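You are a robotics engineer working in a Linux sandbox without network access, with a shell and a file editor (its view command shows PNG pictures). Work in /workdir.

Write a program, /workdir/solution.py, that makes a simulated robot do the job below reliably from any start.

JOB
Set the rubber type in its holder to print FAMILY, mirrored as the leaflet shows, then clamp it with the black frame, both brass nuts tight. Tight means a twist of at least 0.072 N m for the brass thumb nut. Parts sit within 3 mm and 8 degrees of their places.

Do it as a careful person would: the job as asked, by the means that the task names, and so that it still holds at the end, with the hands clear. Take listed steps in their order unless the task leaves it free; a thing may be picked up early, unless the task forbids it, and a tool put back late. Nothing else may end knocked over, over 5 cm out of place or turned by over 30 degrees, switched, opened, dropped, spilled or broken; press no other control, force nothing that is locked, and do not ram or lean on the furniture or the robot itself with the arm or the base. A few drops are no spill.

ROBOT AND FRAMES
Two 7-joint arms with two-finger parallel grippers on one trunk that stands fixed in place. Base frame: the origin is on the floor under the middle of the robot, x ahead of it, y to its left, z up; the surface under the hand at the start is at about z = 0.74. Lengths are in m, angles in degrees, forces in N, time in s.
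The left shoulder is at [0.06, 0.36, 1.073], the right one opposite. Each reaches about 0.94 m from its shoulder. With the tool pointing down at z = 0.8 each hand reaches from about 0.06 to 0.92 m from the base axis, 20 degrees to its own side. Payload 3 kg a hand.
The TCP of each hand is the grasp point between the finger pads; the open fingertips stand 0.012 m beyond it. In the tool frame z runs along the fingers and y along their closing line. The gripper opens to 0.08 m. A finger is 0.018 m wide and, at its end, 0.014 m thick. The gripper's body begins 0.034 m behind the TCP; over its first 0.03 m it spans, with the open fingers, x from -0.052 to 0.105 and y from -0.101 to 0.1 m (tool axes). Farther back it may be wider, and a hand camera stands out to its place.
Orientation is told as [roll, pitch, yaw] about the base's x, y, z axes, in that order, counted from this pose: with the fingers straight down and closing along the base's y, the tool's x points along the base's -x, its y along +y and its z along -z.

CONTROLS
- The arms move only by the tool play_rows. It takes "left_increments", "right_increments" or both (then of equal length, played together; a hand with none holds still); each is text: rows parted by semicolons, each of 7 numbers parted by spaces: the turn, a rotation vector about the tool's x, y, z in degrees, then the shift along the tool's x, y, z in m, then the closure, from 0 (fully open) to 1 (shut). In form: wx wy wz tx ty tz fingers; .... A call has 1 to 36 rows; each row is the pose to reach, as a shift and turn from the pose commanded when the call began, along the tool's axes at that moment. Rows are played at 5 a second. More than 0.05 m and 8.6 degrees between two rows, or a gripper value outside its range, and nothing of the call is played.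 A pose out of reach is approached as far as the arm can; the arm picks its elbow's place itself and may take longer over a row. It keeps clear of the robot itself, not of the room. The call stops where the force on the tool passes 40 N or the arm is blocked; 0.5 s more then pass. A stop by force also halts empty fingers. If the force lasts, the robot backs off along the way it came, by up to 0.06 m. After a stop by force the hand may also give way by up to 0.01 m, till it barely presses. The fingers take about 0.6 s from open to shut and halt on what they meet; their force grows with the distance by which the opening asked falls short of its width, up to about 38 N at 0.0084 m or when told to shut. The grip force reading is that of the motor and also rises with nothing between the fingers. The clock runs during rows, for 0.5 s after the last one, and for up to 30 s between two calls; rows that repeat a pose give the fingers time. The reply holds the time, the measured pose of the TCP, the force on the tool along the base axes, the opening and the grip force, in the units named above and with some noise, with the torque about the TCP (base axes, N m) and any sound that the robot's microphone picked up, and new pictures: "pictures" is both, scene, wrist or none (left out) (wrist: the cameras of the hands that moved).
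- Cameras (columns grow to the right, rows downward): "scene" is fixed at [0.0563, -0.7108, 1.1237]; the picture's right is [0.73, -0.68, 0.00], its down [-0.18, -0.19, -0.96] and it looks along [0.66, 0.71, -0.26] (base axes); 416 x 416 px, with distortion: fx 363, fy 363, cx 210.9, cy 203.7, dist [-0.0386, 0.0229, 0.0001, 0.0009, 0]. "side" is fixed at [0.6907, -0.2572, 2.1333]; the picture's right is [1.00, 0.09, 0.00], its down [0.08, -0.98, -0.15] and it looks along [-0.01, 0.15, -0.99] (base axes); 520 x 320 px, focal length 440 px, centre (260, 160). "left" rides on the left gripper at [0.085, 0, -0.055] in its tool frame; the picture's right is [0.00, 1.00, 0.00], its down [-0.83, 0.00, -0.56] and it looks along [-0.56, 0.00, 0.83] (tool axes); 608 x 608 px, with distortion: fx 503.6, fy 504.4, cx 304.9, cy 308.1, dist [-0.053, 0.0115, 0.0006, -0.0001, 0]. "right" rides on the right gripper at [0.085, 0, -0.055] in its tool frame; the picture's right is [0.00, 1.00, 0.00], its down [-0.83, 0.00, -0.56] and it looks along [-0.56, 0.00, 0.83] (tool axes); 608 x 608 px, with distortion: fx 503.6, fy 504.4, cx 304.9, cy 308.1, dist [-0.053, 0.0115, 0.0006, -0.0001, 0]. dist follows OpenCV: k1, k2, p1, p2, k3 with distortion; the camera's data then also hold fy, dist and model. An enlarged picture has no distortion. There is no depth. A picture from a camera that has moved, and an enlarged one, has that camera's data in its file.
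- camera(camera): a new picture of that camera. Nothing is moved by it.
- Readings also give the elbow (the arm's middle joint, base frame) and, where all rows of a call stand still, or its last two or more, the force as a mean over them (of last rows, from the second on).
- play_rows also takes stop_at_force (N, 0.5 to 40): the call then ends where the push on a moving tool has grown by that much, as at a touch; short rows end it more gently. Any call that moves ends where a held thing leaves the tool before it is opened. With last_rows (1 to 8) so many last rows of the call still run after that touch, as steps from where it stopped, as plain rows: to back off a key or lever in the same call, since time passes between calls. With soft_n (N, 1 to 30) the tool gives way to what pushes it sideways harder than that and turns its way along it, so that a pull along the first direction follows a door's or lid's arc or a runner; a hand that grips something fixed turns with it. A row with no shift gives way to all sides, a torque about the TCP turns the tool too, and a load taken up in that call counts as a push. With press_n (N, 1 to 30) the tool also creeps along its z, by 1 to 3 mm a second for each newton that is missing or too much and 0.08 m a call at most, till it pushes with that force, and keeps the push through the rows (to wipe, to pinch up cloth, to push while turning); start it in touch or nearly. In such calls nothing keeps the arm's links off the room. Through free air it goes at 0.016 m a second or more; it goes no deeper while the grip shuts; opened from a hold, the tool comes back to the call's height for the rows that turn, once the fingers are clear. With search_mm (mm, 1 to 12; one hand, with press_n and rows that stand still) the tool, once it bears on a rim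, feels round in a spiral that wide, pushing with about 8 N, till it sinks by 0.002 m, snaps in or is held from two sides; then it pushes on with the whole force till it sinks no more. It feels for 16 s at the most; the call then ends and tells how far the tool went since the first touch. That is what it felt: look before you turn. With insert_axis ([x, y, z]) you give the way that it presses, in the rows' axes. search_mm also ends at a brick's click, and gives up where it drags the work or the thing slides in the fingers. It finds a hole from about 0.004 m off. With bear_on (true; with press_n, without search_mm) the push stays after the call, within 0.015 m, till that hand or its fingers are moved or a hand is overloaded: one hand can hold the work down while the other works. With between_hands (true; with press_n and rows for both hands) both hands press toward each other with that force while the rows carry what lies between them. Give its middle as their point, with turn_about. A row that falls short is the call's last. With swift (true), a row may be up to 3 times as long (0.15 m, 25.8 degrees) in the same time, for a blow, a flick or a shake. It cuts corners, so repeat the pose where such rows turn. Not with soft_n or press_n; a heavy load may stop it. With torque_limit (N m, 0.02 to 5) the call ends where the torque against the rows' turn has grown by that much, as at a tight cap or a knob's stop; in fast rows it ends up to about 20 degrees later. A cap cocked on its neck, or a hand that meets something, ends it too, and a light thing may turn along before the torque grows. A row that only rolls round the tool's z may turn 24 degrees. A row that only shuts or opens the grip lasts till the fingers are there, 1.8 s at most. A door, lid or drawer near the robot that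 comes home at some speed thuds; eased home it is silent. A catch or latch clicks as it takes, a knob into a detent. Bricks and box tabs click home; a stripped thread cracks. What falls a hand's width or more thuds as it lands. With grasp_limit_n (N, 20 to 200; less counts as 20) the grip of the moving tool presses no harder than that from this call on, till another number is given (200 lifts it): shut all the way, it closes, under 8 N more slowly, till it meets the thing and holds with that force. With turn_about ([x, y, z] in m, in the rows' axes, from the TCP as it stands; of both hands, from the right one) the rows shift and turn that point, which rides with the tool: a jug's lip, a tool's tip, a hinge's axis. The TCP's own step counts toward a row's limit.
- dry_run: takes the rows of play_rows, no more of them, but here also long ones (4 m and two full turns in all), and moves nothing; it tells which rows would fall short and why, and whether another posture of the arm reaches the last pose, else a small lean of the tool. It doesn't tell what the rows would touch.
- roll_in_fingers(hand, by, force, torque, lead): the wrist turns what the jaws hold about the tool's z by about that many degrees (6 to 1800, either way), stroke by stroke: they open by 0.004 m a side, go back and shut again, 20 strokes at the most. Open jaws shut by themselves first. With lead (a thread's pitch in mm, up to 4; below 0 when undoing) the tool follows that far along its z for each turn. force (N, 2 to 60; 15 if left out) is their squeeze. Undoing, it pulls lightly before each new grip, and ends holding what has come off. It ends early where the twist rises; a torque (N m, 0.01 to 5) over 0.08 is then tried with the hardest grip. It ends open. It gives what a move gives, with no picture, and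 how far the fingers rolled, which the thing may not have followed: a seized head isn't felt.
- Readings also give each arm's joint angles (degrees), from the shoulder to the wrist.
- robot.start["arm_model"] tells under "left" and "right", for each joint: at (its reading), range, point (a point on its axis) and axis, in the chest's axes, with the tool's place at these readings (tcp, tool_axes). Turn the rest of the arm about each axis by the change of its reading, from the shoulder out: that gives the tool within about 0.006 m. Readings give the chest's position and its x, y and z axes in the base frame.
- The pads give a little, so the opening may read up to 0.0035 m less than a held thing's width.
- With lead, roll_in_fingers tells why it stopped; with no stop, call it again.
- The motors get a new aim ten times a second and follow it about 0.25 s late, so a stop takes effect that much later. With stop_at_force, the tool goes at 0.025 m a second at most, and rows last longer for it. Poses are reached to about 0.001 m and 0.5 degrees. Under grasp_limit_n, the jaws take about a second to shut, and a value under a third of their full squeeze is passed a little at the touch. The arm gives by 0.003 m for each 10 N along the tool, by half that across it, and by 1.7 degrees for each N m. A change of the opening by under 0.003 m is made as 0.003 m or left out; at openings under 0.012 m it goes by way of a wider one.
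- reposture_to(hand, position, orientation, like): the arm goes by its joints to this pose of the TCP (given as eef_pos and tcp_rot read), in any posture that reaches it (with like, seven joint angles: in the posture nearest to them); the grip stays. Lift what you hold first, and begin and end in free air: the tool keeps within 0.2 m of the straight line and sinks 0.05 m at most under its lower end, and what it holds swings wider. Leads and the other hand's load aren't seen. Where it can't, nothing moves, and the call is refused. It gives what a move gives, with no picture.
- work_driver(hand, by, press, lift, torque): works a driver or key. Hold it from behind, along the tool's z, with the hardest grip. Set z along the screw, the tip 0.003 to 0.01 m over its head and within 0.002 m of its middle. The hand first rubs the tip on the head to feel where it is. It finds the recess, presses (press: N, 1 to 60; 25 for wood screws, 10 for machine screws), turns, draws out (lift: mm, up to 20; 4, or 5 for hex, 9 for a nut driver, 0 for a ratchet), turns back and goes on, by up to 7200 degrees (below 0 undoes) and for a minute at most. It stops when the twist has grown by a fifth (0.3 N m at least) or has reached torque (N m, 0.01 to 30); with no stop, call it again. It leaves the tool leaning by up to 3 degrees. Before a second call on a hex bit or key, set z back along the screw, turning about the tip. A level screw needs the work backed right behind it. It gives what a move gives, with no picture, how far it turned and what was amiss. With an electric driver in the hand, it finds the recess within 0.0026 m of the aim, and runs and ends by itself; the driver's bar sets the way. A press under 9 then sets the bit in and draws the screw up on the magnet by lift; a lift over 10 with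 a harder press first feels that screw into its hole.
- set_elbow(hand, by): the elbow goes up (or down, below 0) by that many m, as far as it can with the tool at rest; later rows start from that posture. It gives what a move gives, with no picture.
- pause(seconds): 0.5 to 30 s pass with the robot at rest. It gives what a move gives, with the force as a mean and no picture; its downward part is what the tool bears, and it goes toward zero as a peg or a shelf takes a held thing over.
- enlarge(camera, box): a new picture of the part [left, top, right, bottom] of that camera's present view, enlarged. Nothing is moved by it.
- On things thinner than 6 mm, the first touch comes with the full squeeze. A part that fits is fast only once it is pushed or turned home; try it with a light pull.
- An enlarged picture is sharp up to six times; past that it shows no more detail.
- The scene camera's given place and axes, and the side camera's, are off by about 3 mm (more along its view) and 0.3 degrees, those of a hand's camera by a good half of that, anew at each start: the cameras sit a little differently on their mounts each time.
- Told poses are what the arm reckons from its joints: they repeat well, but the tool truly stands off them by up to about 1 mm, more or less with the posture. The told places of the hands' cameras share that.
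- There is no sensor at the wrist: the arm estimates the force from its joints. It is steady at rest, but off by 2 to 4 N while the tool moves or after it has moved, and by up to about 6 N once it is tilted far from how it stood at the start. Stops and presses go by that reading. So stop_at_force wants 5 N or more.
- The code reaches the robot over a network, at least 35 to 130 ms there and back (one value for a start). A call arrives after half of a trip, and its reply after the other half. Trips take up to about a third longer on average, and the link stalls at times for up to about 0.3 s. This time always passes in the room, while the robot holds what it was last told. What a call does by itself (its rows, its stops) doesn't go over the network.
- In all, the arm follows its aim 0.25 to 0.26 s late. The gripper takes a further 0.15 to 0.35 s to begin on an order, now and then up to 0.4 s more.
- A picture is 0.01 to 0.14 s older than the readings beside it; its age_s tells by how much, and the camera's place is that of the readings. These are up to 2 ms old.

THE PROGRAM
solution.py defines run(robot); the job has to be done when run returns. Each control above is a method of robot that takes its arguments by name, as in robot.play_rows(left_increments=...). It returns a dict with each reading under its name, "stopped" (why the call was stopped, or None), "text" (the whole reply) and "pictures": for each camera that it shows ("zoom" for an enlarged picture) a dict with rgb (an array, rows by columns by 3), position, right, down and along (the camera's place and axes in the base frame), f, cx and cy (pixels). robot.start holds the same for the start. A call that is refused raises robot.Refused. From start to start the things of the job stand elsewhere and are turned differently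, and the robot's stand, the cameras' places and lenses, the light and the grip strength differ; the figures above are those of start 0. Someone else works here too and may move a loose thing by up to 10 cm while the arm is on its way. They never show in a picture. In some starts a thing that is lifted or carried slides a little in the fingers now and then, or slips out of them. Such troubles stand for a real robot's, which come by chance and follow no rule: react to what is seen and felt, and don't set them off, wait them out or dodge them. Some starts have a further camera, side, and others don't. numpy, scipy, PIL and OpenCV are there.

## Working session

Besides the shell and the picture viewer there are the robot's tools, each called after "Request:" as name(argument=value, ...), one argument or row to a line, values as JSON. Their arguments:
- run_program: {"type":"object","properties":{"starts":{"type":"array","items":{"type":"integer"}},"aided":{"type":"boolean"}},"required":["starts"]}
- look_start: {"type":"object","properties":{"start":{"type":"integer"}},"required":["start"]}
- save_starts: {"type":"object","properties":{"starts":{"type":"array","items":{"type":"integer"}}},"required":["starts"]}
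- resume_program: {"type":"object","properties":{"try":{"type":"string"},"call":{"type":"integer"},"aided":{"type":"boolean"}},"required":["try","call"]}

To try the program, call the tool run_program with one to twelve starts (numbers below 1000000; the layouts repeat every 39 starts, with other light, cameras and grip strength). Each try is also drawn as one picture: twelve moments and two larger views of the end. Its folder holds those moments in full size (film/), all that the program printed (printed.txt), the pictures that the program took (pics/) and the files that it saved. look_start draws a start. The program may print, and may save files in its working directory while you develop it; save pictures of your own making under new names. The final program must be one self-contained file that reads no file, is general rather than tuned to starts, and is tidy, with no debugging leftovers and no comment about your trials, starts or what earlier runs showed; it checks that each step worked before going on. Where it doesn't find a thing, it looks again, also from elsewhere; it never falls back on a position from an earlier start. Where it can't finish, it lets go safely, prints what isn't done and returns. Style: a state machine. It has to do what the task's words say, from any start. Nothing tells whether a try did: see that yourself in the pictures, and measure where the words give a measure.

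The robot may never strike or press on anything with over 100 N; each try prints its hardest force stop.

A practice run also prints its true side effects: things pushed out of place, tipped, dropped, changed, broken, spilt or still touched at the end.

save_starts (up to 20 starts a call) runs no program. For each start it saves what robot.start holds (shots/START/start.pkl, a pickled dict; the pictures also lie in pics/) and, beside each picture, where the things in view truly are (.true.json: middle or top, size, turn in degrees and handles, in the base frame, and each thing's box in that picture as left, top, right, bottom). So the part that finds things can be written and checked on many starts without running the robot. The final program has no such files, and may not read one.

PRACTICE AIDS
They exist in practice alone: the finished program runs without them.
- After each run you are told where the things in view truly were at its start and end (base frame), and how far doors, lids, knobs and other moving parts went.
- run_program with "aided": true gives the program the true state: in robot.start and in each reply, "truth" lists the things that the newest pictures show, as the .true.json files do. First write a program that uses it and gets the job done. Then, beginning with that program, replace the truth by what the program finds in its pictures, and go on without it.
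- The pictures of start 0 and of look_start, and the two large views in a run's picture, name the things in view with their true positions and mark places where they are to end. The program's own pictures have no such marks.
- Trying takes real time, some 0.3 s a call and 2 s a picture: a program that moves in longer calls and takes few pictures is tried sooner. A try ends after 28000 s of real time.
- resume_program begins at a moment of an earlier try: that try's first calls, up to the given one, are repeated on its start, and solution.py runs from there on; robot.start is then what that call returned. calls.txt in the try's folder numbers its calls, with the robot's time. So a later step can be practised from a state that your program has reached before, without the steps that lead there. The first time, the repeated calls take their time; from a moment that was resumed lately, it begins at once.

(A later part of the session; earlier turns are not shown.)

```bash
cd /workdir && cat src/g_job.py
```

```text
# ---------------------------------------------------------------- the job

TOUCH = 8.0
TIGHT = 0.1
MOST_PICKS = 12
MOST_TROUBLES = 25


class Trouble(Exception):
    """A move did not end as planned."""


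class State(enum.Enum):
    FIND_BENCH, SURVEY, CHOOSE, PICK, CARRY, SET_DOWN, SEAT, SCREW, CONFIRM, REVIEW, RECOVER, FINISH = range(12)


def backed(tool, distance):
    return tool @ pose(place=-distance * Z)


class Job:
    """The state machine: each state is the method of its name, and gives the next state."""

    def __init__(self, robot):
        self.refused = robot.Refused
        self.arms = [Arm(robot, 'left'), Arm(robot, 'right')]
        self.bench = Bench()
        self.part = self.hold = self.place = self.lost_at = None
        self.picks = self.troubles = 0

    def run(self):
        state = State.FIND_BENCH
        while state is not None:
            try:
                state = getattr(self, state.name.lower())()
            except (Trouble, self.refused) as trouble:
                print(f'{state.name}: {trouble}')
                self.troubles += 1
                state = State.RECOVER if self.troubles < MOST_TROUBLES else None

    # ------------------------------------------------------------ moving

    @property
    def arm(self):
        """The arm at work; the other one waits aside."""
        return self.arms[0]

    def use(self, arm):
        if arm is not self.arm:
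            self.park()
            self.arms.reverse()

    def park(self):
        self.travel(pose(hand_turn(0), [0.40, 0.48 * self.arm.sign, 1.03]))

    def travel(self, goal):
        """Takes the hand to a pose through free air."""
        held = (self.part, self.hold) if self.hold is not None else ()
        for _ in range(2):
            stopped = self.arm.play(self.bench.route(self.arm, goal, *held) + [goal])
            if stopped:
                raise Trouble(stopped)
            distance, twist = gap(self.arm.pose, goal)
            if distance < 5 * MM and twist < 2:
                return
        raise Trouble('the arm fell short of its goal')

    def feel(self, goal, stride=5 * MM):
        """Moves gently in a straight line; tells whether the hand touched something on the way."""
        stopped = self.arm.move(goal, stride, stop_at_force=TOUCH)
        if stopped and 'as much as was asked' not in stopped:
            raise Trouble(stopped)
        return bool(stopped)

    def withdraw(self, way):
        stopped = self.arm.move(shifted(self.arm.pose, HOVER * way), 12 * MM)
        if stopped:
            raise Trouble(stopped)

    def let_go(self):
        """Opens the fingers a little and draws them back along themselves."""
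        self.part.pose, self.hold = self.arm.pose @ self.hold, None
        self.arm.grip(self.arm.opening + 11 * MM)
        self.withdraw(-self.arm.pose[:3, 2])

    # ------------------------------------------------------------ looking

    def stand_to_see(self, target, distance, yaws, pitch=0.0):
        """Takes the better placed hand to a pose that sees a point for each yaw, and yields at each."""
        ways = list(itertools.product((1, 1.25, 1.5, 1.8), (0, -12), (1, 0.5)))
        plans = []
        for arm in self.arms:
            cost, stations = 3 * (arm is not self.arm), []
            for yaw in sorted(yaws, key=lambda yaw: abs(yaw - lean_and_yaw(arm.pose[:3, :3])[1])):
                tools = np.array([looking_at(target, far * distance, share * yaw, pitch + lean) for far, lean, share in ways])
                good = arm.chain.ease(tools) > 10
                if self.bench.board is not None:
                    good &= clearance(tools, hand_solids(FULL_OPENING), self.bench.obstacles()) > 15 * MM
                cost += good.argmax() if good.any() else 100
                stations += list(tools[good][:1])
            plans.append((cost + 40 * max(0, -arm.sign * target[1] - 0.1), arm, stations))
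        _, arm, stations = min(plans, key=lambda plan: plan[0])
        self.use(arm)
        arm.closure = 0.0
        for station in stations:
            self.travel(station)
            yield

    def look(self, target, distance, yaws, pitch=0.0, width=None):
        """Pictures of a point, one for each yaw of the hand that can be had; enlarged if a width is given."""
        return [self.arm.view(*(target, width) if width else ()) for _ in self.stand_to_see(target, distance, yaws, pitch)]

    def inspect(self, spot, reach=24 * MM):
        """Looks closely at a spot, and notes the nut or piece of type that is there."""
        screens = self.bench.part_solids(margin=MM) + [(self.bench.holder, grown(HOLDER.solids, -MM))]
        views = [view.behind(screens) for view in self.look(spot, 0.2, (-35, 35), width=0.065 + 2 * reach)]
        part = identify(views, spot, reach) if views else None
        if part is None or any(np.linalg.norm(known.centre - part.centre) < 9 * MM for known in self.bench.parts
                               if not isinstance(known, Frame)):
            return None
        self.bench.add(part)
        return part

    def find_frame(self, views):
        """Finds the frame in wide pictures, and measures it from nearer."""
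        centre = self.bench.board[:3, 3] - (HOLDER_HEIGHT - 4 * MM) * Z
        turns = [turn(Z, yaw) for yaw in range(0, 180, 3)]
        guesses = sweep(FRAME, views, turns, centre, 0.3, 3.5 * MM, keep=5)
        rough, agreement = best_fit(FRAME, views, guesses, reaches=(6, 4, 3, 2, 1), doubt=(10, 10, 6, 4, 4, 5))
        if agreement > 0.5:
            near = self.look(rough[:3, 3], 0.3, (-30, 30), 8)
            placing, agreement = fit(FRAME, near, rough, (4, 2, 1.3, 1, 0.7), (10, 10, 6, 4, 4, 5))
            if agreement > 0.65:
                self.bench.add(Frame(placing))

    def search(self, views):
        """Finds the missing parts in wide pictures: each spot that looks like a small thing gets a close look."""
        bench = self.bench
        if Frame in bench.missing():
            self.find_frame(views)
        clutter = Clutter(views, level_grid(bench.board[:3, 3] - 7 * MM * Z, 2 * MM, 230)[60:350])
        clutter.hide([(bench.leaflet @ SLOPE, EASEL), (bench.holder, grown(HOLDER.solids, 4 * MM))]
                     + bench.part_solids(margin=4 * MM))
        tried = np.zeros(clutter.grid.shape[:2], bool)
        for _ in range(14):
            scores = np.where(tried, 0, clutter.scores())
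            if not {Type, Nut} & set(bench.missing()) or scores.max() < 0.36:
                break
            spot = clutter.grid[np.unravel_index(scores.argmax(), scores.shape)]
            part = self.inspect(spot)
            if part is None:
                tried |= np.linalg.norm(clutter.grid - spot, axis=2) < 20 * MM
            else:
                clutter.hide([(part.pose, grown(part.shape.solids, 4 * MM))])

    def measure_holder(self, view):
        """Measures the holder, which has some play, as this arm sees it from close by."""
        screens = self.bench.part_solids(margin=0.6 * MM)
        holder, agreement = fit(HOLDER, [view.behind(screens)], self.bench.holder, (-3, 1.3, 1, 0.7, 0.5, 0.5),
                                (3, 3, 1, 0.03, 0.03, 0.7))
        if agreement > 0.4:
            self.bench.holder = holder
        return agreement > 0.4

    def measure_hold(self, view):
        """Measures how the part sits in the fingers; tells whether it could."""
        part, tool = self.part, view.tool
        placing, agreement = fit(part.shape, [view], tool @ self.hold, (-4, 2, 1.3, 1, 0.7, 0.5, 0.4),
                                 (3, 1, 1.5, 1, 6, 1), tool[:3, :3])
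        if agreement < 0.65:
            turns = [turn(Y, pitch) @ turn(Z, yaw) for pitch in range(-60, 61, 15) for yaw in (0, -35, 35, 90)]
            guesses = [tool @ pose(rotation) @ self.hold for rotation in turns]
            placing, agreement = best_fit(part.shape, [view], guesses + [placing], reaches=(-9, 3, 2, 1.3, 1, 0.7, 0.5),
                                          doubt=(8, 2, 6, 15, 15, 15), axes=tool[:3, :3])
        if agreement < 0.55:
            return False
        if isinstance(part, Type):
            letter, upright = read_letter([view], placing)
            part.name, placing = (letter, upright) if letter else (part.name, placing)
        self.hold, part.pose = inverse(tool) @ placing, placing
        return True

    def lose(self, near):
        """Forgets the part at hand, which is not where it was thought to be."""
        self.bench.parts.remove(self.part)
        self.part, self.hold = None, None
        self.lost_at = np.array([*near[:2], self.bench.table + 20 * MM])
        return State.SURVEY

    def look_again(self):
        """Measures the part at hand anew after it was put down or may have been pushed."""
        failed = self.part.failed_grasps
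        state = self.lose(self.part.centre)
        part = self.inspect(self.lost_at, 16 * MM)
        if part is None:
            return state
        part.failed_grasps = failed
        return State.CHOOSE

    # ------------------------------------------------------------ states

    def find_bench(self):
        """Finds the holder, and the leaflet that stands behind it."""
        bench = self.bench
        turns = [turn(Z, yaw) for yaw in range(-120, -59, 3)]
        self.use(self.arms[self.arm.side == 'left'])
        for x, y in ((0.66, -0.05), (0.66, 0.15), (0.66, -0.25), (0.52, -0.05)):
            centre = np.array([x, y, 0.765])
            views = self.look(centre, 0.47, (0,), 22)
            guesses = sweep(HOLDER, views, turns, centre, 0.2, 2.5 * MM, keep=3)
            holder, agreement = best_fit(HOLDER, views, guesses, reaches=(5, 3, 2, 1), doubt=(10, 10, 8, 0.03, 0.03, 5))
            if agreement < 0.6:
                continue
            near = self.look(holder[:3, 3] + 0.04 * X, 0.3, (-40, 40), 8)
            holder, _ = fit(HOLDER, near, holder, (4, 2, 1, 0.5, 0.5), (10, 10, 5, 0.03, 0.03, 5))
            centre = carry(holder, [0, 0.23, 0.025])
            views = self.look(centre - 0.06 * X, 0.45, (0,))
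            yaws = [turn(Z, yaw) @ holder[:3, :3] for yaw in np.arange(-9, 9.1, 1.5)]
            guesses = sweep(LEAFLET, views, yaws, centre, 0.13, 3 * MM, keep=4)
            leaflet, agreement = best_fit(LEAFLET, views + near, guesses, reaches=(5, 3, 2), doubt=(10, 10, 0.3, 0.1, 0.1, 3))
            if agreement > 0.45:
                bench.board, bench.holder, bench.leaflet = holder, holder, leaflet
                return State.SURVEY
        print('The holder and the leaflet were not found.')
        return State.FINISH

    def survey(self):
        """Finds what is missing: near where it was lost, all over the board, farther out, and on the holder."""
        bench = self.bench
        middle = bench.board[:3, 3] - 10 * MM * Z
        rounds = [[(middle + [0.07, 0, 0], 0.42, (0,), 14), (middle + [0.05, -0.2, 0], 0.42, (-5, 35), 14),
                   (middle + [0.05, 0.2, 0], 0.42, (-35, 5), 14)],
                  [(middle + [x, y, 0], 0.4, (-30, 30), 14) for y in (0.28, 0, -0.28) for x in (0.1, -0.14)]]
        if self.lost_at is not None:
            rounds.insert(0, [(self.lost_at, 0.34, (-30, 30), 14)])
        for stations in rounds:
            self.search([view for station in stations for view in self.look(*station)])
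            if self.lost_at is not None and bench.missing():
                self.inspect(self.lost_at + 10 * MM * Z)
            self.lost_at = None
            if not bench.missing():
                return State.CHOOSE
        for x in np.linspace(-0.12, 0.12, 7):
            if bench.missing():
                self.inspect(carry(bench.holder, [x, 0, 10 * MM]))
        if bench.missing():
            print('Not every part was found.')
            return State.FINISH
        return State.CHOOSE

    def choose(self):
        """Picks out the part for the next free home; failing that, a piece whose letter is in doubt."""
        homes = self.bench.free_homes()
        if not homes:
            return State.REVIEW
        loose = [part for part in self.bench.parts if part.home is None]
        names = [part.name for part in self.bench.parts]
        parts = [part for part in loose if part.name == homes[0].name]
        parts = parts or [part for part in loose if part.name is None]
        parts = parts or [part for part in loose if isinstance(part, Type) and names.count(part.name) > 1]
        self.picks += 1
        if not parts or self.picks > MOST_PICKS:
            return State.FINISH
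        self.part = parts[self.picks // 3 % len(parts)]
        return State.PICK

    def pick(self):
        """Grips the part, after a last look from just over it, and lifts it."""
        bench, part = self.bench, self.part
        grasp = bench.best_grasp(part, self.arms)
        if grasp is None:
            return self.look_again()
        self.use(grasp.arm)
        arm, local = self.arm, inverse(part.pose) @ grasp.pose
        arm.closure = 1 - grasp.opening / FULL_OPENING
        part.failed_grasps.append(grasp.pose)
        place = bench.best_seat(arm, part, inverse(local))
        if isinstance(part, Frame) and place:
            self.travel(shifted(bench.holder @ place[1] @ local, 35 * MM * Z))
            self.measure_holder(arm.view())
        self.travel(backed(grasp.pose, HOVER))
        view = arm.view() if isinstance(part, Frame) else arm.view(part.centre, 0.07)
        placing, agreement = fit(part.shape, [view.behind(bench.part_solids(part))], part.pose,
                                 (-5, 2, 1.3, 1, 0.7, 0.5), (3, 3, 0.3, 0.3, 0.3, 3))
        if agreement < 0.5 or gap(placing, part.pose)[0] > 8 * MM:
            return self.lose(part.centre)
        part.pose = placing
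        tool = placing @ local
        if self.feel(backed(tool, 0.6 * HOVER)) or self.feel(tool):
            if gap(arm.pose, tool)[0] > 3 * MM:
                arm.move(backed(tool, HOVER), 12 * MM)
                return self.look_again()
            arm.move(backed(arm.pose, 1.5 * MM))
        arm.grip(0)
        if arm.opening < 6 * MM:
            self.withdraw(Z)
            return self.lose(part.centre)
        self.hold = part.squared(inverse(arm.pose) @ part.pose)[0]
        part.failed_grasps = []
        self.withdraw(Z)
        return State.CARRY

    def carry(self):
        """Takes the part over its home and measures both there; where the hold does not allow that, it is put down."""
        bench, arm, part = self.bench, self.arm, self.part
        for _ in range(3):
            self.place = bench.best_seat(arm, part, self.hold)
            if self.place is None or part.name != bench.free_homes()[0].name:
                break
            hover = shifted(bench.holder @ self.place[1] @ inverse(self.hold), HOVER * Z)
            self.travel(hover)
            view, name = arm.view(), part.name
            if not self.measure_hold(view) or not (isinstance(part, Frame) or self.measure_holder(view)):
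                break
            distance, twist = gap(arm.pose @ self.hold, shifted(bench.holder @ self.place[1], HOVER * Z))
            if part.name == name and part.suits(self.hold) and distance < 8 * MM and twist < 8:
                return State.SEAT
        return State.SET_DOWN

    def set_down(self):
        """Puts the part on the free table, as upright as the hand can turn it, to be gripped anew."""
        bench, arm, part = self.bench, self.arm, self.part
        tool = bench.best_set_down(arm, part, self.hold)
        self.travel(shifted(tool, HOVER * Z))
        self.measure_hold(arm.view())
        tool = bench.best_set_down(arm, part, self.hold)
        if gap(arm.pose, shifted(tool, HOVER * Z))[1] > 15 or gap(arm.pose, shifted(tool, HOVER * Z))[0] > 20 * MM:
            self.travel(shifted(tool, HOVER * Z))
        if not self.feel(shifted(tool, 20 * MM * Z)):
            self.feel(tool, 3 * MM)
        self.let_go()
        if isinstance(part, Frame):
            part.level(np.array([bench.table]))
            return State.CHOOSE
        return self.look_again()

    def height_over_home(self):
        return (self.arm.pose @ self.hold)[2, 3] - (self.bench.holder @ self.place[1])[2, 3]

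    def seat(self):
        """Lowers the part into its home in stages; where it bears on a rim, it feels round for the way in."""
        arm, part = self.arm, self.part
        goal = self.bench.holder @ self.place[1] @ inverse(self.hold)
        for height in part.STAGES:
            if self.feel(shifted(goal, height * MM * Z), 5 * MM if height > 0 else 2 * MM):
                break
        for _ in range(3):
            height = self.height_over_home()
            if height < part.SEATED * MM:
                break
            stopped = arm.play([arm.pose] * 5, press_n=TOUCH, search_mm=2.5, insert_axis=(-arm.pose[2, :3]).round(3).tolist())
            if arm.opening < 6 * MM:
                raise Trouble(stopped)
            if height - self.height_over_home() < 1.5 * MM:
                break
        if self.height_over_home() > part.SEATED * MM:
            self.withdraw(Z)
            self.picks += 1
            return State.CARRY if self.picks % 3 else State.SET_DOWN
        if isinstance(part, Nut):
            return State.SCREW
        self.let_go()
        return State.CONFIRM

    def screw(self):
        """Runs the nut down its stud until the twist is well over what counts as tight."""
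        arm, part = self.arm, self.part
        self.hold = None
        part.pose = self.bench.holder @ self.place[1]
        for _ in range(6):
            stopped = arm.call('roll_in_fingers', hand=arm.side, by=1800, lead=0.8, torque=TIGHT)
            if stopped:
                break
        arm.closure = 1 - arm.opening / FULL_OPENING
        self.withdraw(Z)
        if stopped and 'rose to the torque' in stopped:
            return State.CONFIRM
        return self.look_again()

    def confirm(self):
        """Checks in a picture that the part is in its home."""
        bench, part = self.bench, self.part
        view = self.arm.view()
        self.measure_holder(view)
        if not self.is_home(part, bench.holder @ self.place[1], [view]):
            return self.lose(part.centre) if isinstance(part, Frame) else self.look_again()
        part.home, part.pose, self.picks = self.place[0], bench.holder @ self.place[1], 0
        print(f'{part.name} is in its place.')
        return State.CHOOSE

    def is_home(self, part, home, views):
        screens = self.bench.part_solids(part, -0.3 * MM) + [(self.bench.holder, grown(HOLDER.solids, -0.3 * MM))]
        placing, agreement = fit(part.shape, [view.behind(screens) for view in views], home, (2, 1.3, 1, 0.7, 0.5),
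                                 (2, 2, 2, 3, 3, 3))
        distance, twist = gap(placing, home)
        return agreement > 0.45 and distance < 2.5 * MM and twist < 6

    def review(self):
        """A last look at the whole stamp."""
        views = self.look(self.bench.holder[:3, 3], 0.27, (-25, 25), 14)
        self.bench.holder = fit(HOLDER, [view.behind(self.bench.part_solids()) for view in views], self.bench.holder,
                                (2, 1, 0.7), (2, 2, 1, 0.03, 0.03, 0.5))[0]
        for part in self.bench.parts:
            if part.home is not None and not self.is_home(part, part.pose, views):
                print(f'{part.name} does not seem to be in its place any more.')
        return State.FINISH

    def recover(self):
        """After a move that was stopped: gets the hand clear, and finds out what it still holds."""
        arm, place = self.arm, self.arm.pose[:3, 3]
        arm.play([arm.pose] * 3)
        if self.bench.board is None:
            return State.FIND_BENCH
        if place[2] < self.bench.table + 0.1:
            arm.move(shifted(arm.pose, HOVER * Z), 12 * MM)
        if self.hold is not None and arm.opening > 6 * MM:
            return State.CARRY if self.troubles % 3 else State.SET_DOWN
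        if self.hold is not None:
            return self.lose(place)
        return State.SURVEY if self.bench.missing() else State.CHOOSE

    def finish(self):
        """Takes the hands away and tells what is not done."""
        self.park()
        undone = [home.name for home in self.bench.free_homes()]
        print('Not done: ' + ', '.join(undone) + '.' if undone else 'The type is set and clamped.')


def run(robot):
    Job(robot).run()
```

```bash
cd /workdir && cat dev/hooks.py dev/vw.py; ls runs; cat tab.txt | head -30
```

```text
# ======== practice hooks
import pickle as _pk, time as _tm, sys as _sys, traceback as _tb
_G = dict(n=0, truth={}, job=None, fits=[])
def _f(a, k=1): return np.array2string(np.round(np.asarray(a, float), k) + 0.0, separator=',', max_line_width=200).replace(' ', '')
def _wrap(cls, name, after):
    old = getattr(cls, name)
    def new(self, *a, **k):
        r = old(self, *a, **k); after(self, r, *a, **k); return r
    setattr(cls, name, new)
_vi = View.__init__
def _view_init(self, picture, arm):
    _vi(self, picture, arm); _G['n'] += 1; self.no = _G['n']
    d = {k: v for k, v in picture.items() if k != 'rgb'}
    d.update(png=cv2.imencode('.png', picture['rgb'])[1], side=arm.side, opening=arm.opening, mount=arm.mount, t=arm.reply['t'])
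    _pk.dump(d, open(f'v{self.no:03d}.pkl', 'wb'))
View.__init__ = _view_init
_fit = fit
def fit(shape, views, guess, *a, **k):
    r = _fit(shape, views, guess, *a, **k)
    who = _sys._getframe(1).f_code.co_name
    name = [n for n, s in dict(PADS=PADS, TYPE=TYPE, NUT=NUT, PLAIN_NUT=PLAIN_NUT, FRAME=FRAME, HOLDER=HOLDER, LEAFLET=LEAFLET, **TYPES).items() if s is shape][0]
    if who not in ('<genexpr>', 'read_letter', 'ring_strength'):
        print(f'   fit {who} {name} v{[v.no for v in views]} q{r[1]:.2f} d{_f(1000 * (carry(r[0], shape.middle) - carry(guess, shape.middle)))} r{_f(turn_of(r[0][:3, :3] @ guess[:3, :3].T))}')
        _G['fits'].append(dict(who=who, name=name, views=[v.no for v in views], screens=[v.screens for v in views], guess=guess, pose=r[0], q=r[1], a=a, k=k))
    return r
_bf = best_fit
def best_fit(shape, views, guesses, **k):
    r = _bf(shape, views, guesses, **k)
    print(f'   best {_sys._getframe(1).f_code.co_name} v{[v.no for v in views]} q{r[1]:.2f} at {_f(carry(r[0], shape.middle), 4)}')
    return r
def _pp(p): return f'{p.name} {_f(p.centre, 4)} tilt{angle(p.pose[:3, 2], Z):.0f} yaw{math.degrees(math.atan2(p.pose[1, 0], p.pose[0, 0])):.0f}'
_wrap(Bench, 'add', lambda s, r, p: print('  add', _pp(p)))
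def _tp(T):
    R = T[:3, :3]; y = R[:, 1]; yaw = math.degrees(math.atan2(-y[0], y[1])); roll = math.degrees(math.asin(y[2]))
    M = (turn(Z, yaw) @ turn(X, roll)).T @ R @ DOWN
    return f'{_f(T[:3, 3], 4)} y{yaw:.0f} p{math.degrees(math.atan2(M[0, 2], M[0, 0])):.0f} r{roll:.0f}'
_wrap(Bench, 'best_grasp', lambda s, r, p, arms: print('  grasp', _pp(p), '->', r and f'{r.arm.side} c{r.cost:.1f} {_tp(r.pose)} w{r.opening * 1000:.0f}'))
_wrap(Bench, 'best_set_down', lambda s, r, arm, p, hold: print('  setdown', _tp(r), 'tilt', round(angle((r @ hold)[:3, 2], Z))))
_wrap(Job, 'measure_hold', lambda s, r, v: print('  hold', r, s.part.name, _f(1000 * inverse(s.hold)[:3, 3]), 'up', _f(s.hold[:3, 2], 3), 'open', s.arm.opening))
def _felt(s, r, goal, *a):
    print(f'   feel {r} err{_f(1000 * (s.arm.pose - goal)[:3, 3])} rot{_f(turn_of(s.arm.pose[:3, :3] @ goal[:3, :3].T), 2)} F{s.arm.reply[s.arm.side + "_force"]}')
_wrap(Job, 'feel', _felt)
def _trav(s, r, goal):
    a = s.arm; j = np.array(a.reply[a.side + '_joint angles']); q = a.chain.solve([a.pose])[0][0]
    if abs(j - q).max() > 25 or abs(j[6]) > 140: print('   posture', a.side, _tp(a.pose), _f(j, 0), 'ik', _f(q, 0), 'elbow', a.reply[a.side + '_elbow'])
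_wrap(Job, 'travel', _trav)
def _called(s, r, control, **k):
    if control != 'play_rows' or 'search_mm' in k or (r and 'as was asked' not in r):
        print('   call', control, 'search' * ('search_mm' in k), '->', r, s.reply.get('fingers rolled', ''), _f(s.pose[:3, 3], 4), 'open', s.opening, 'F', s.reply[s.side + '_force'], 'T', s.reply[s.side + '_torque'])
_wrap(Arm, 'call', _called)
def _state(name):
    old = getattr(Job, name)
    def new(self):
        print(f'== {name} t{self.arm.reply["t"]:.0f} call{_G["robot"].n} cpu{_tm.process_time():.0f}')
        _pk.dump(dict(state=name, n=_G['n'], bench=self.bench.__dict__ | dict(parts=[(type(p).__name__, p.__dict__ | dict(home=[h is p.home for h in HOMES])) for p in self.bench.parts]),
                      part=self.bench.parts.index(self.part) if self.part in self.bench.parts else None, hold=self.hold,
                      place=self.place and ([h is self.place[0] for h in HOMES].index(True), self.place[1]), lost_at=self.lost_at,
                      arms=[(a.side, a.mount, a.offset, a.closure) for a in self.arms], start=_G['start']), open(f's{_G["robot"].n:03d}.pkl', 'wb'))
        return old(self)
    setattr(Job, name, new)
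for _s in State: _state(_s.name.lower())
class _Count:
    def __init__(s, robot): s.r, s.n, s.start, s.Refused = robot, 0, robot.start, robot.Refused
    def __getattr__(s, name):
        def call(**k):
            r = getattr(s.r, name)(**k); s.n += 1; return r
        return call
def run(robot):
    robot = _G['robot'] = _Count(robot)
    saved = _pk.load(open(RESUME, 'rb')) if RESUME else None
    now = robot.start
    if saved: robot.start = saved['start']; robot.n = int(RESUME[-7:-4]); _G['n'] = saved['n']
    _G['start'] = {k: v for k, v in robot.start.items() if k != 'pictures'} | dict(pictures={k: dict(v, rgb=np.zeros((608, 1, 1), np.uint8)) for k, v in robot.start['pictures'].items()})
    job = Job(robot)
    if saved:
        job.arms.sort(key=lambda a: a.side != saved['arms'][0][0])
        for a, (_, m, o, c) in zip(job.arms, saved['arms']): a.mount, a.offset, a.closure = m, o, c
        rep = now if 'left_eef_pos' in now else robot.pause(seconds=0.5)
        for a in job.arms: a.reply = rep
        job.bench.__dict__.update(saved['bench']); parts = []
        for kind, d in saved['bench']['parts']:
            p = globals()[kind].__new__(globals()[kind]); p.__dict__.update(d); p.home = HOMES[d['home'].index(True)] if True in d['home'] else None; parts.append(p)
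        job.bench.parts = parts; job.part = None if saved['part'] is None else parts[saved['part']]
        job.hold, job.lost_at = saved['hold'], saved['lost_at']; job.place = saved['place'] and (HOMES[saved['place'][0]], saved['place'][1])
        first = [getattr(job, saved['state'])]; fb = job.find_bench
        job.find_bench = lambda: (first.pop() if first else fb)()
    try:
        job.run()
    except Exception:
        print(_tb.format_exc())
    finally:
        _pk.dump(_G['fits'], open('fits.pkl', 'wb'))
    print('end t', job.arm.reply['t'], 'views', _G['n'], 'troubles', job.troubles)
"""vw.py run v1 v2 ... : views with the fits drawn"""
from data import *
def view(run,no):
    d=pickle.load(open(f'{run}/v{no:03d}.pkl','rb')); pic=dict(d); pic['rgb']=cv2.imdecode(d['png'],1)
    v=View(pic,types.SimpleNamespace(mount=d['mount'],opening=d['opening'])); v.no=no; v.side=d['side']; return v
SH=dict(PADS=PADS,TYPE=TYPE,NUT=NUT,PLAIN_NUT=PLAIN_NUT,FRAME=FRAME,HOLDER=HOLDER,LEAFLET=LEAFLET,**TYPES)
def rdir(a): return glob.glob(f'/workdir/runs/{a.split(":")[0].zfill(3)}_*start{a.split(":")[1]}*')[0] if ':' in a else a
if __name__=='__main__':
    run=rdir(sys.argv[1]); F=pickle.load(open(run+'/fits.pkl','rb')); ims=[]
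    for no in map(int,sys.argv[2:]):
        v=view(run,no); im=img(v)
        for f in F:
            if no in f['views']:
                v.screens=f['screens'][f['views'].index(no)]
                P,_,w=v.outline(SH[f['name']],f['pose'])
                for u in v.project(P[v.shows(P)]): cv2.circle(im,tuple((u*16).astype(int)),16,(0,255,0),-1,cv2.LINE_AA,4)
        ims.append(draw(v,[],im,text=str(no)))
    mont(ims,'/tmp/m.png',min(len(ims),3) if len(ims)!=4 else 2)
003_start3
004_start0
005_start11
006_start11
007_start22
008_start3
009_start1
009_start25
010_start0
010_start10
010_start14
010_start15
010_start19
010_start21
010_start22
010_start23
010_start3
010_start4
010_start5
010_start9
011_start2
012_start2
013_start2
014_start2
015_start2
== 0 [0.5512, 0.2756, 1.0496] [0.6526, -0.1955, 0.9896] [0.0, 0.0, 0.0] [0.0, 0.0, 0.0] ['scene', 'right', 'left', 'side'] [0.0001, -0.0001, 1.0729]
    rubber type f [0.784, 0.125, 0.765] [0.022, 0.032, 0.031] 15.0 0 [0.749, 0.78]
    rubber type a [0.774, -0.395, 0.761] [0.022, 0.032, 0.031] 35.0 18 [0.74, 0.781]
    rubber type m [0.805, 0.264, 0.756] [0.022, 0.032, 0.031] 94.0 0 [0.74, 0.771]
    rubber type i [0.752, -0.287, 0.765] [0.022, 0.032, 0.031] 57.0 0 [0.749, 0.78]
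    rubber type l [0.623, 0.18, 0.765] [0.022, 0.032, 0.031] -87.0 0 [0.749, 0.78]
    rubber type y [0.829, -0.291, 0.761] [0.022, 0.032, 0.031] 72.0 26 [0.74, 0.782]
    black clamp frame [0.787, -0.05, 0.753] [0.252, 0.046, 0.008] -99.0 0 [0.749, 0.757]
    brass thumb nut [0.68, 0.13, 0.754] [0.022, 0.022, 0.011] -90.0 0 [0.749, 0.76]
    brass thumb nut [0.605, -0.319, 0.754] [0.022, 0.022, 0.011] 3.0 0 [0.749, 0.76]
    metal type holder [0.665, -0.07, 0.764] [0.256, 0.056, 0.031] -90.0 0 [0.749, 0.78]
    rubber type board [0.69, -0.07, 0.748] [0.62, 0.25, 0.016] -90.0 0 [0.74, 0.756]
    word stamp leaflet [0.947, -0.034, 0.873] [0.42, 0.193, 0.265] -91.0 0 [0.74, 1.005]
    foam sticker f [0.64, -0.573, 0.754] [0.029, 0.04, 0.007] -90.0 0 [0.751, 0.758]
== 1 [0.52, 0.3316, 1.0595] [0.5545, -0.1119, 1.0661] [0.0, 0.0, 0.1] [0.0, 0.0, 0.1] ['scene', 'right', 'left', 'side'] [0.0001, 0.0, 1.0729]
    rubber type f [0.757, 0.251, 0.765] [0.022, 0.032, 0.031] 174.0 0 [0.749, 0.78]
    rubber type a [0.584, -0.233, 0.765] [0.022, 0.032, 0.031] 70.0 0 [0.749, 0.78]
    rubber type m [0.533, 0.234, 0.765] [0.022, 0.032, 0.031] -3.0 0 [0.749, 0.78]
    rubber type i [0.798, 0.12, 0.751] [0.022, 0.032, 0.031] -18.0 90 [0.74, 0.762]
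    rubber type l [0.584, 0.26, 0.765] [0.022, 0.032, 0.031] -135.0 0 [0.749, 0.78]
    rubber type y [0.801, 0.081, 0.751] [0.022, 0.032, 0.031] -3.0 90 [0.74, 0.762]
    black clamp frame [0.72, 0.03, 0.753] [0.252, 0.046, 0.008] -90.0 0 [0.749, 0.757]
    brass thumb nut [0.792, 0.18, 0.745] [0.022, 0.022, 0.011] 20.0 0 [0.74, 0.751]
    brass thumb nut [0.679, -0.208, 0.754] [0.022, 0.022, 0.011] -155.0 0 [0.749, 0.76]
    metal type holder [0.615, 0.03, 0.764] [0.256, 0.056, 0.031] -90.0 0 [0.749, 0.78]
    rubber type board [0.64, 0.03, 0.748] [0.62, 0.25, 0.016] -90.0 0 [0.74, 0.756]
== 2 [0.4829, 0.3022, 1.0437] [0.6769, -0.1616, 0.9882] [0.0, 0.0, 0.0] [0.0, 0.0, 0.0] ['scene', 'right', 'left', 'side'] [-0.0001, -0.0001, 1.073]
    rubber type f [0.784, 0.164, 0.756] [0.022, 0.032, 0.031] -166.0 0 [0.74, 0.771]
    rubber type a [0.593, -0.236, 0.765] [0.022, 0.032, 0.031] -171.0 0 [0.749, 0.78]
    rubber type m [0.62, 0.317, 0.765] [0.022, 0.032, 0.031] -115.0 0 [0.749, 0.78]
```

View /workdir/start0/pics/000_right.png

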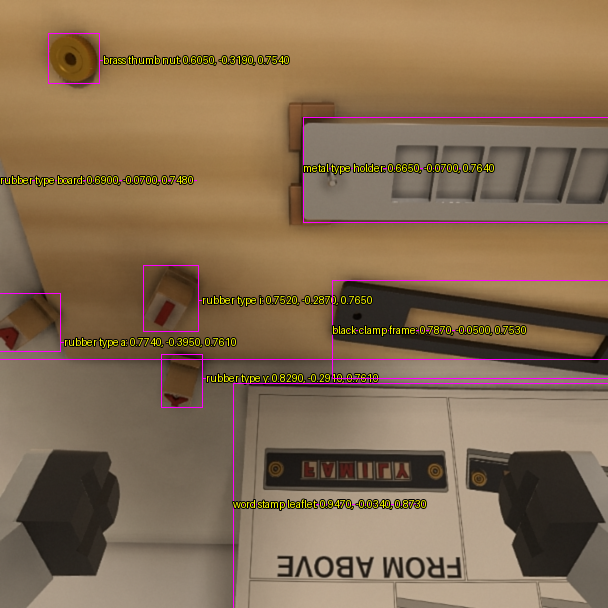

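```bash
cd /workdir && head -30 runs/015_start2/printed.txt | cut -c1-170; ls runs/012_start2 | head -5; ls runs/012_start2/s*.pkl | tr '\n' ' ' | sed 's#runs/012_start2/##g'; grep -n "^==" runs/012_start2/printed.txt | cut -d: -f2 | tr '\n' ';' | cut -c1-2500
```

```text
0 0.1 [16.0, 32.0, 4.0, 99.0, -3.0, 49.0, 21.0] [19.0, 32.0, 0.0, 100.0, -0.0, 49.0, 19.0] [0.2869, -0.2911, 1.2969]
90 0.2 [2.0, 34.0, 20.0, 99.0, -14.0, 50.0, -62.0] [19.0, 32.0, 0.0, 100.0, -0.0, 49.0, -71.0] [0.2981, -0.3239, 1.2929]
150 0.4 [-7.0, 36.0, 30.0, 99.0, -22.0, 51.0, -117.0] [19.0, 32.0, 0.0, 100.0, -0.0, 49.0, -131.0] [0.306, -0.3479, 1.2879]
180 0.1 [-11.0, 37.0, 36.0, 99.0, -26.0, 52.0, -145.0] [19.0, 32.0, 0.0, 100.0, -0.0, 49.0, -161.0] [0.31, -0.3611, 1.283]
200 0.2 [-14.0, 39.0, 39.0, 99.0, -30.0, 53.0, -163.0] [19.0, 32.0, 0.0, 100.0, -0.0, 49.0, -180.0] [0.313, -0.369, 1.2798]
210 0.3 [-15.0, 39.0, 40.0, 99.0, -31.0, 54.0, -172.0] [19.0, 32.0, 0.0, 100.0, -0.0, 49.0, -191.0] [0.3141, -0.3739, 1.278]
220 0.3 [-17.0, 40.0, 42.0, 99.0, -33.0, 54.0, -182.0] [19.0, 32.0, 0.0, 100.0, -0.0, 48.0, -201.0] [0.316, -0.3789, 1.275]
200 0.1 [-14.0, 39.0, 39.0, 99.0, -30.0, 53.0, -163.0] [19.0, 32.0, 0.0, 100.0, -0.0, 49.0, -181.0] [0.3129, -0.3689, 1.28]
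150 0.2 [-7.0, 36.0, 30.0, 99.0, -22.0, 51.0, -118.0] [19.0, 32.0, 0.0, 99.0, 0.0, 49.0, -131.0] [0.306, -0.348, 1.2869]
90 0.1 [2.0, 33.0, 20.0, 99.0, -14.0, 50.0, -62.0] [19.0, 32.0, 0.0, 100.0, -0.0, 49.0, -71.0] [0.2981, -0.3241, 1.294]
0 0.2 [16.0, 32.0, 4.0, 100.0, -3.0, 48.0, 21.0] [19.0, 32.0, 0.0, 100.0, -0.0, 48.0, 19.0] [0.2859, -0.2898, 1.2979]
-50 0.3 [24.0, 32.0, -5.0, 100.0, 3.0, 48.0, 67.0] [19.0, 32.0, 0.0, 100.0, -0.0, 48.0, 70.0] [0.28, -0.2719, 1.2981]
-70 0.3 [27.0, 32.0, -9.0, 100.0, 6.0, 48.0, 86.0] [19.0, 32.0, 0.0, 100.0, -0.0, 48.0, 90.0] [0.2761, -0.264, 1.298]
-80 0.3 [28.0, 32.0, -10.0, 100.0, 7.0, 48.0, 95.0] [19.0, 32.0, 0.0, 100.0, -0.0, 48.0, 99.0] [0.2748, -0.261, 1.2978]
0 0.2 [16.0, 32.0, 4.0, 99.0, -2.0, 49.0, 21.0] [19.0, 32.0, 0.0, 100.0, -0.0, 49.0, 19.0] [0.287, -0.29, 1.298]
up 0.2 [16.0, 32.0, 4.0, 99.0, -2.0, 49.0, 21.0] [19.0, 32.0, 0.0, 100.0, -0.0, 49.0, 19.0] [0.287, -0.29, 1.298]
park 0.1 [-6.0, -31.0, -13.0, 155.0, -8.0, 56.0, -13.0] [-19.0, -31.0, -1.0, 155.0, -0.0, 56.0, -19.0] [-0.0372, -0.3681, 1.385]
up 0.0 [-6.0, -31.0, -13.0, 155.0, -8.0, 56.0, -13.0] [-19.0, -31.0, -1.0, 155.0, -0.0, 56.0, -19.0] [-0.0372, -0.3681, 1.385]
(90, 0) 0.2 [32.0, 13.0, 11.0, 131.0, -4.0, 37.0, -44.0] [42.0, 12.0, 1.0, 131.0, -0.0, 37.0, -47.0] [0.179, -0.269, 1.363]
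(90, 46) 0.3 [47.0, 32.0, 6.0, 101.0, -29.0, 88.0, -25.0] [52.0, 31.0, 1.0, 101.0, -26.0, 87.0, -26.0] [0.2149, -0.1809, 1.2979]
(90, -27) 0.3 [13.0, 11.0, 30.0, 138.0, 47.0, 20.0, -92.0] [41.0, 10.0, 1.0, 138.0, 56.0, 24.0, -98.0] [0.18, -0.2909, 1.3689]
(0, 46) 0.4 [27.0, 33.0, 8.0, 99.0, 20.0, 88.0, 27.0] [33.0, 32.0, 1.0, 99.0, 23.0, 89.0, 25.0] [0.268, -0.2408, 1.295]
(0, -27) 0.1 [53.0, 10.0, -12.0, 139.0, -56.0, 19.0, 94.0] [41.0, 10.0, 1.0, 138.0, -59.0, 21.0, 96.0] [0.1529, -0.2629, 1.37]
(180, 46) 0.3 [53.0, 10.0, -6.0, 138.0, -95.0, 31.0, -47.0] [46.0, 10.0, 1.0, 138.0, -96.0, 32.0, -47.0] [0.1497, -0.2561, 1.369]
(180, -27) 0.1 [28.0, 22.0, 10.0, 114.0, 14.0, 67.0, -150.0] [37.0, 22.0, 1.0, 113.0, 17.0, 68.0, -152.0] [0.224, -0.2551, 1.3348]
(-60, 46) 0.3 [36.0, 16.0, -4.0, 129.0, 63.0, 55.0, 44.0] [31.0, 16.0, 1.0, 129.0, 61.0, 54.0, 45.0] [0.199, -0.2681, 1.3542]
(0, 0) 0.3 [54.0, 12.0, -11.0, 131.0, 4.0, 37.0, 40.0] [42.0, 12.0, 1.0, 131.0, -1.0, 37.0, 43.0] [0.1591, -0.2509, 1.364]
up 0.3 [54.0, 12.0, -11.0, 131.0, 4.0, 37.0, 40.0] [42.0, 12.0, 1.0, 131.0, -1.0, 37.0, 43.0] [0.1591, -0.2509, 1.364]
calls.txt
film
film.png
fits.pkl
pics
s000.pkl s009.pkl s060.pkl s066.pkl s076.pkl s082.pkl s084.pkl s094.pkl s101.pkl s111.pkl s117.pkl s119.pkl s126.pkl s127.pkl s133.pkl s135.pkl s142.pkl s143.pkl s150.pkl s152.pkl s158.pkl s159.pkl s166.pkl s178.pkl s184.pkl s186.pkl s192.pkl s193.pkl s200.pkl s202.pkl s208.pkl s209.pkl s216.pkl s218.pkl s220.pkl s222.pkl s223.pkl s225.pkl s226.pkl s236.pkl s242.pkl s244.pkl s246.pkl s248.pkl s249.pkl s251.pkl s252.pkl s262.pkl s268.pkl s270.pkl s272.pkl s274.pkl s275.pkl s277.pkl s278.pkl s288.pkl s294.pkl s296.pkl s298.pkl s300.pkl s301.pkl s303.pkl s304.pkl s314.pkl s320.pkl s322.pkl s324.pkl s326.pkl s327.pkl s329.pkl s330.pkl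 s340.pkl s346.pkl s348.pkl s350.pkl s352.pkl s353.pkl s355.pkl s356.pkl s366.pkl s372.pkl s374.pkl s376.pkl s378.pkl s379.pkl s381.pkl s382.pkl s392.pkl s398.pkl s400.pkl s402.pkl s404.pkl s405.pkl s407.pkl s408.pkl s418.pkl == find_bench t0 call0 cpu1;== survey t15 call9 cpu5;== choose t140 call60 cpu48;== pick t140 call60 cpu48;== carry t151 call66 cpu48;== set_down t151 call66 cpu48;== choose t167 call76 cpu53;== pick t167 call76 cpu53;== carry t182 call82 cpu54;== set_down t185 call84 cpu54;== choose t202 call94 cpu59;== pick t202 call94 cpu59;== carry t222 call101 cpu59;== set_down t222 call101 cpu59;== choose t244 call111 cpu64;== pick t244 call111 cpu64;== carry t258 call117 cpu65;== seat t265 call119 cpu65;== confirm t283 call126 cpu65;== choose t283 call127 cpu65;== pick t283 call127 cpu65;== carry t295 call133 cpu66;== seat t298 call135 cpu66;== confirm t314 call142 cpu66;== choose t314 call143 cpu66;== pick t314 call143 cpu66;== carry t330 call150 cpu67;== seat t333 call152 cpu67;== confirm t342 call158 cpu68;== choose t342 call159 cpu68;== pick t342 call159 cpu68;== carry t358 call166 cpu68;== set_down t358 call166 cpu68;== choose t388 call178 cpu73;== pick t388 call178 cpu73;== carry t402 call184 cpu73;== seat t404 call186 cpu74;== confirm t413 call192 cpu74;== choose t413 call193 cpu74;== pick t413 call193 cpu74;== carry t429 call200 cpu74;== seat t435 call202 cpu75;== confirm t444 call208 cpu75;== choose t444 call209 cpu75;== pick t444 call209 cpu75;== carry t463 call216 cpu75;== recover t468 call218 cpu75;== carry t471 call220 cpu75;== recover t473 call222 cpu75;== carry t474 call223 cpu75;== recover t476 call225 cpu76;== set_down t477 call226 cpu76;== choose t493 call236 cpu79;== pick t493 call236 cpu79;== carry t508 call242 cpu80;== recover t511 call244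 cpu80;== carry t514 call246 cpu80;== recover t516 call248 cpu80;== carry t517 call249 cpu80;== recover t518 call251 cpu80;== set_down t520 call252 cpu80;== choose t535 call262 cpu84;== pick t535 call262 cpu84;== carry t552 call268 cpu85;== recover t554 call270 cpu85;== carry t557 call272 cpu85;== recover t559 call274 cpu85;== carry t560 call275 cpu85;== recover t562 call277 cpu85;== set_down t563 call278 cpu85;== choose t579 call288 cpu89;== pick t579 call288 cpu89;== carry t594 call294 cpu90;== recover t597 call296 cpu90;== carry t600 call298 cpu90;== recover t602 call300 cpu90;== carry t603 call301 cpu90;== recover t604 call303 cpu90;== set_down t606 call304 cpu90;== choose t622 call314 cpu96;== pick t622 call314 cpu96;== carry t638 call320 cpu97;== recover t641 call322 cpu97;== carry t644 call324 cpu97;== recover t645 call326 cpu97;== carry t646 call327 cpu97;== recover t648 call329 cpu97;== set_down t649 c
```

```bash
cd /workdir && sed -n '195,222p' runs/012_start2/calls.txt | cut -c1-200; awk '/call193/,/call226/' runs/012_start2/printed.txt | cut -c1-190
```

```text
195 421.9 s play_rows
196 422.0 s enlarge
197 423.8 s play_rows
198 425.8 s play_rows
199 427.1 s play_rows
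200 428.7 s play_rows
201 435.0 s play_rows
202 435.1 s camera
203 436.8 s play_rows
204 438.2 s play_rows
205 439.4 s play_rows
206 441.4 s play_rows
207 442.8 s play_rows
208 444.4 s play_rows
209 444.5 s camera
210 448.8 s play_rows
211 456.2 s play_rows
212 456.3 s enlarge
213 458.0 s play_rows
214 460.0 s play_rows
215 461.4 s play_rows
216 463.0 s play_rows
217 467.6 s play_rows
218 468.4 s play_rows
219 469.6 s play_rows
220 471.2 s play_rows
221 472.1 s play_rows
222 472.9 s play_rows
== choose t413 call193 cpu74
== pick t413 call193 cpu74
  grasp L [0.7532,0.3584,0.7558] tilt0 yaw63 -> left c0.9 [0.7532,0.3584,0.7627] y70 p12 r0 w38
   fit pick L v[57] q0.93 d[-0.7,-0.2,-0.3] r[0.1,-0.1,-1.5]
   feel False err[-0.2,0.2,0.4] rot[0.02,0.13,-0.01] F[0.3, -1.9, -0.1]
   feel False err[0.1,0.2,0.1] rot[0.02,0.13,-0.01] F[-1.6, -1.7, 1.9]
== carry t429 call200 cpu74
   fit measure_hold L v[58] q0.88 d[0.,0.2,-1.1] r[0.,0.,0.1]
  hold True L [0.5,0.,23.7] up [0.208,0.001,-0.978] open 0.0236
   fit measure_holder HOLDER v[58] q0.80 d[1.9,0.8,-0.4] r[0.,0.,0.]
== seat t435 call202 cpu75
   feel False err[-0.1,0.,0.7] rot[0.18,-0.03,-0.25] F[0.0, -1.1, -1.3]
   feel False err[-0.6,-0.5,-0.9] rot[0.08,0.26,0.01] F[-1.9, -1.5, -2.4]
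   feel False err[0.4,0.2,0.8] rot[-0.42,0.07,0.07] F[-2.0, -2.2, -2.4]
   feel False err[-0.2,-0.3,0.5] rot[0.18,-0.13,0.03] F[-0.3, -5.3, -1.0]
== confirm t444 call208 cpu75
   fit measure_holder HOLDER v[59] q0.87 d[0.1,0.3,-0.1] r[0.,0.,0.]
   fit is_home L v[59] q0.87 d[0.4,1.2,0.2] r[0.4,0.,-0.1]
L is in its place.
== choose t444 call209 cpu75
== pick t444 call209 cpu75
  grasp Y [0.6968,-0.1428,0.7648] tilt0 yaw41 -> right c1.1 [0.6968,-0.1428,0.7713] y-140 p-9 r0 w36
   fit pick Y v[60] q0.92 d[-1.1,0.5,-0.2] r[-0.1,0.1,0.2]
   feel False err[0.,0.1,0.4] rot[0.46,-0.04,-0.16] F[-0.3, -0.7, 0.7]
   feel False err[-0.5,-0.4,-0.1] rot[0.03,-0.14,0.3] F[0.2, -0.3, 0.7]
== carry t463 call216 cpu75
CARRY: the arm fell short of its goal
== recover t468 call218 cpu75
== carry t471 call220 cpu75
CARRY: the arm fell short of its goal
== recover t473 call222 cpu75
== carry t474 call223 cpu75
CARRY: the arm fell short of its goal
== recover t476 call225 cpu76
== set_down t477 call226 cpu76
```

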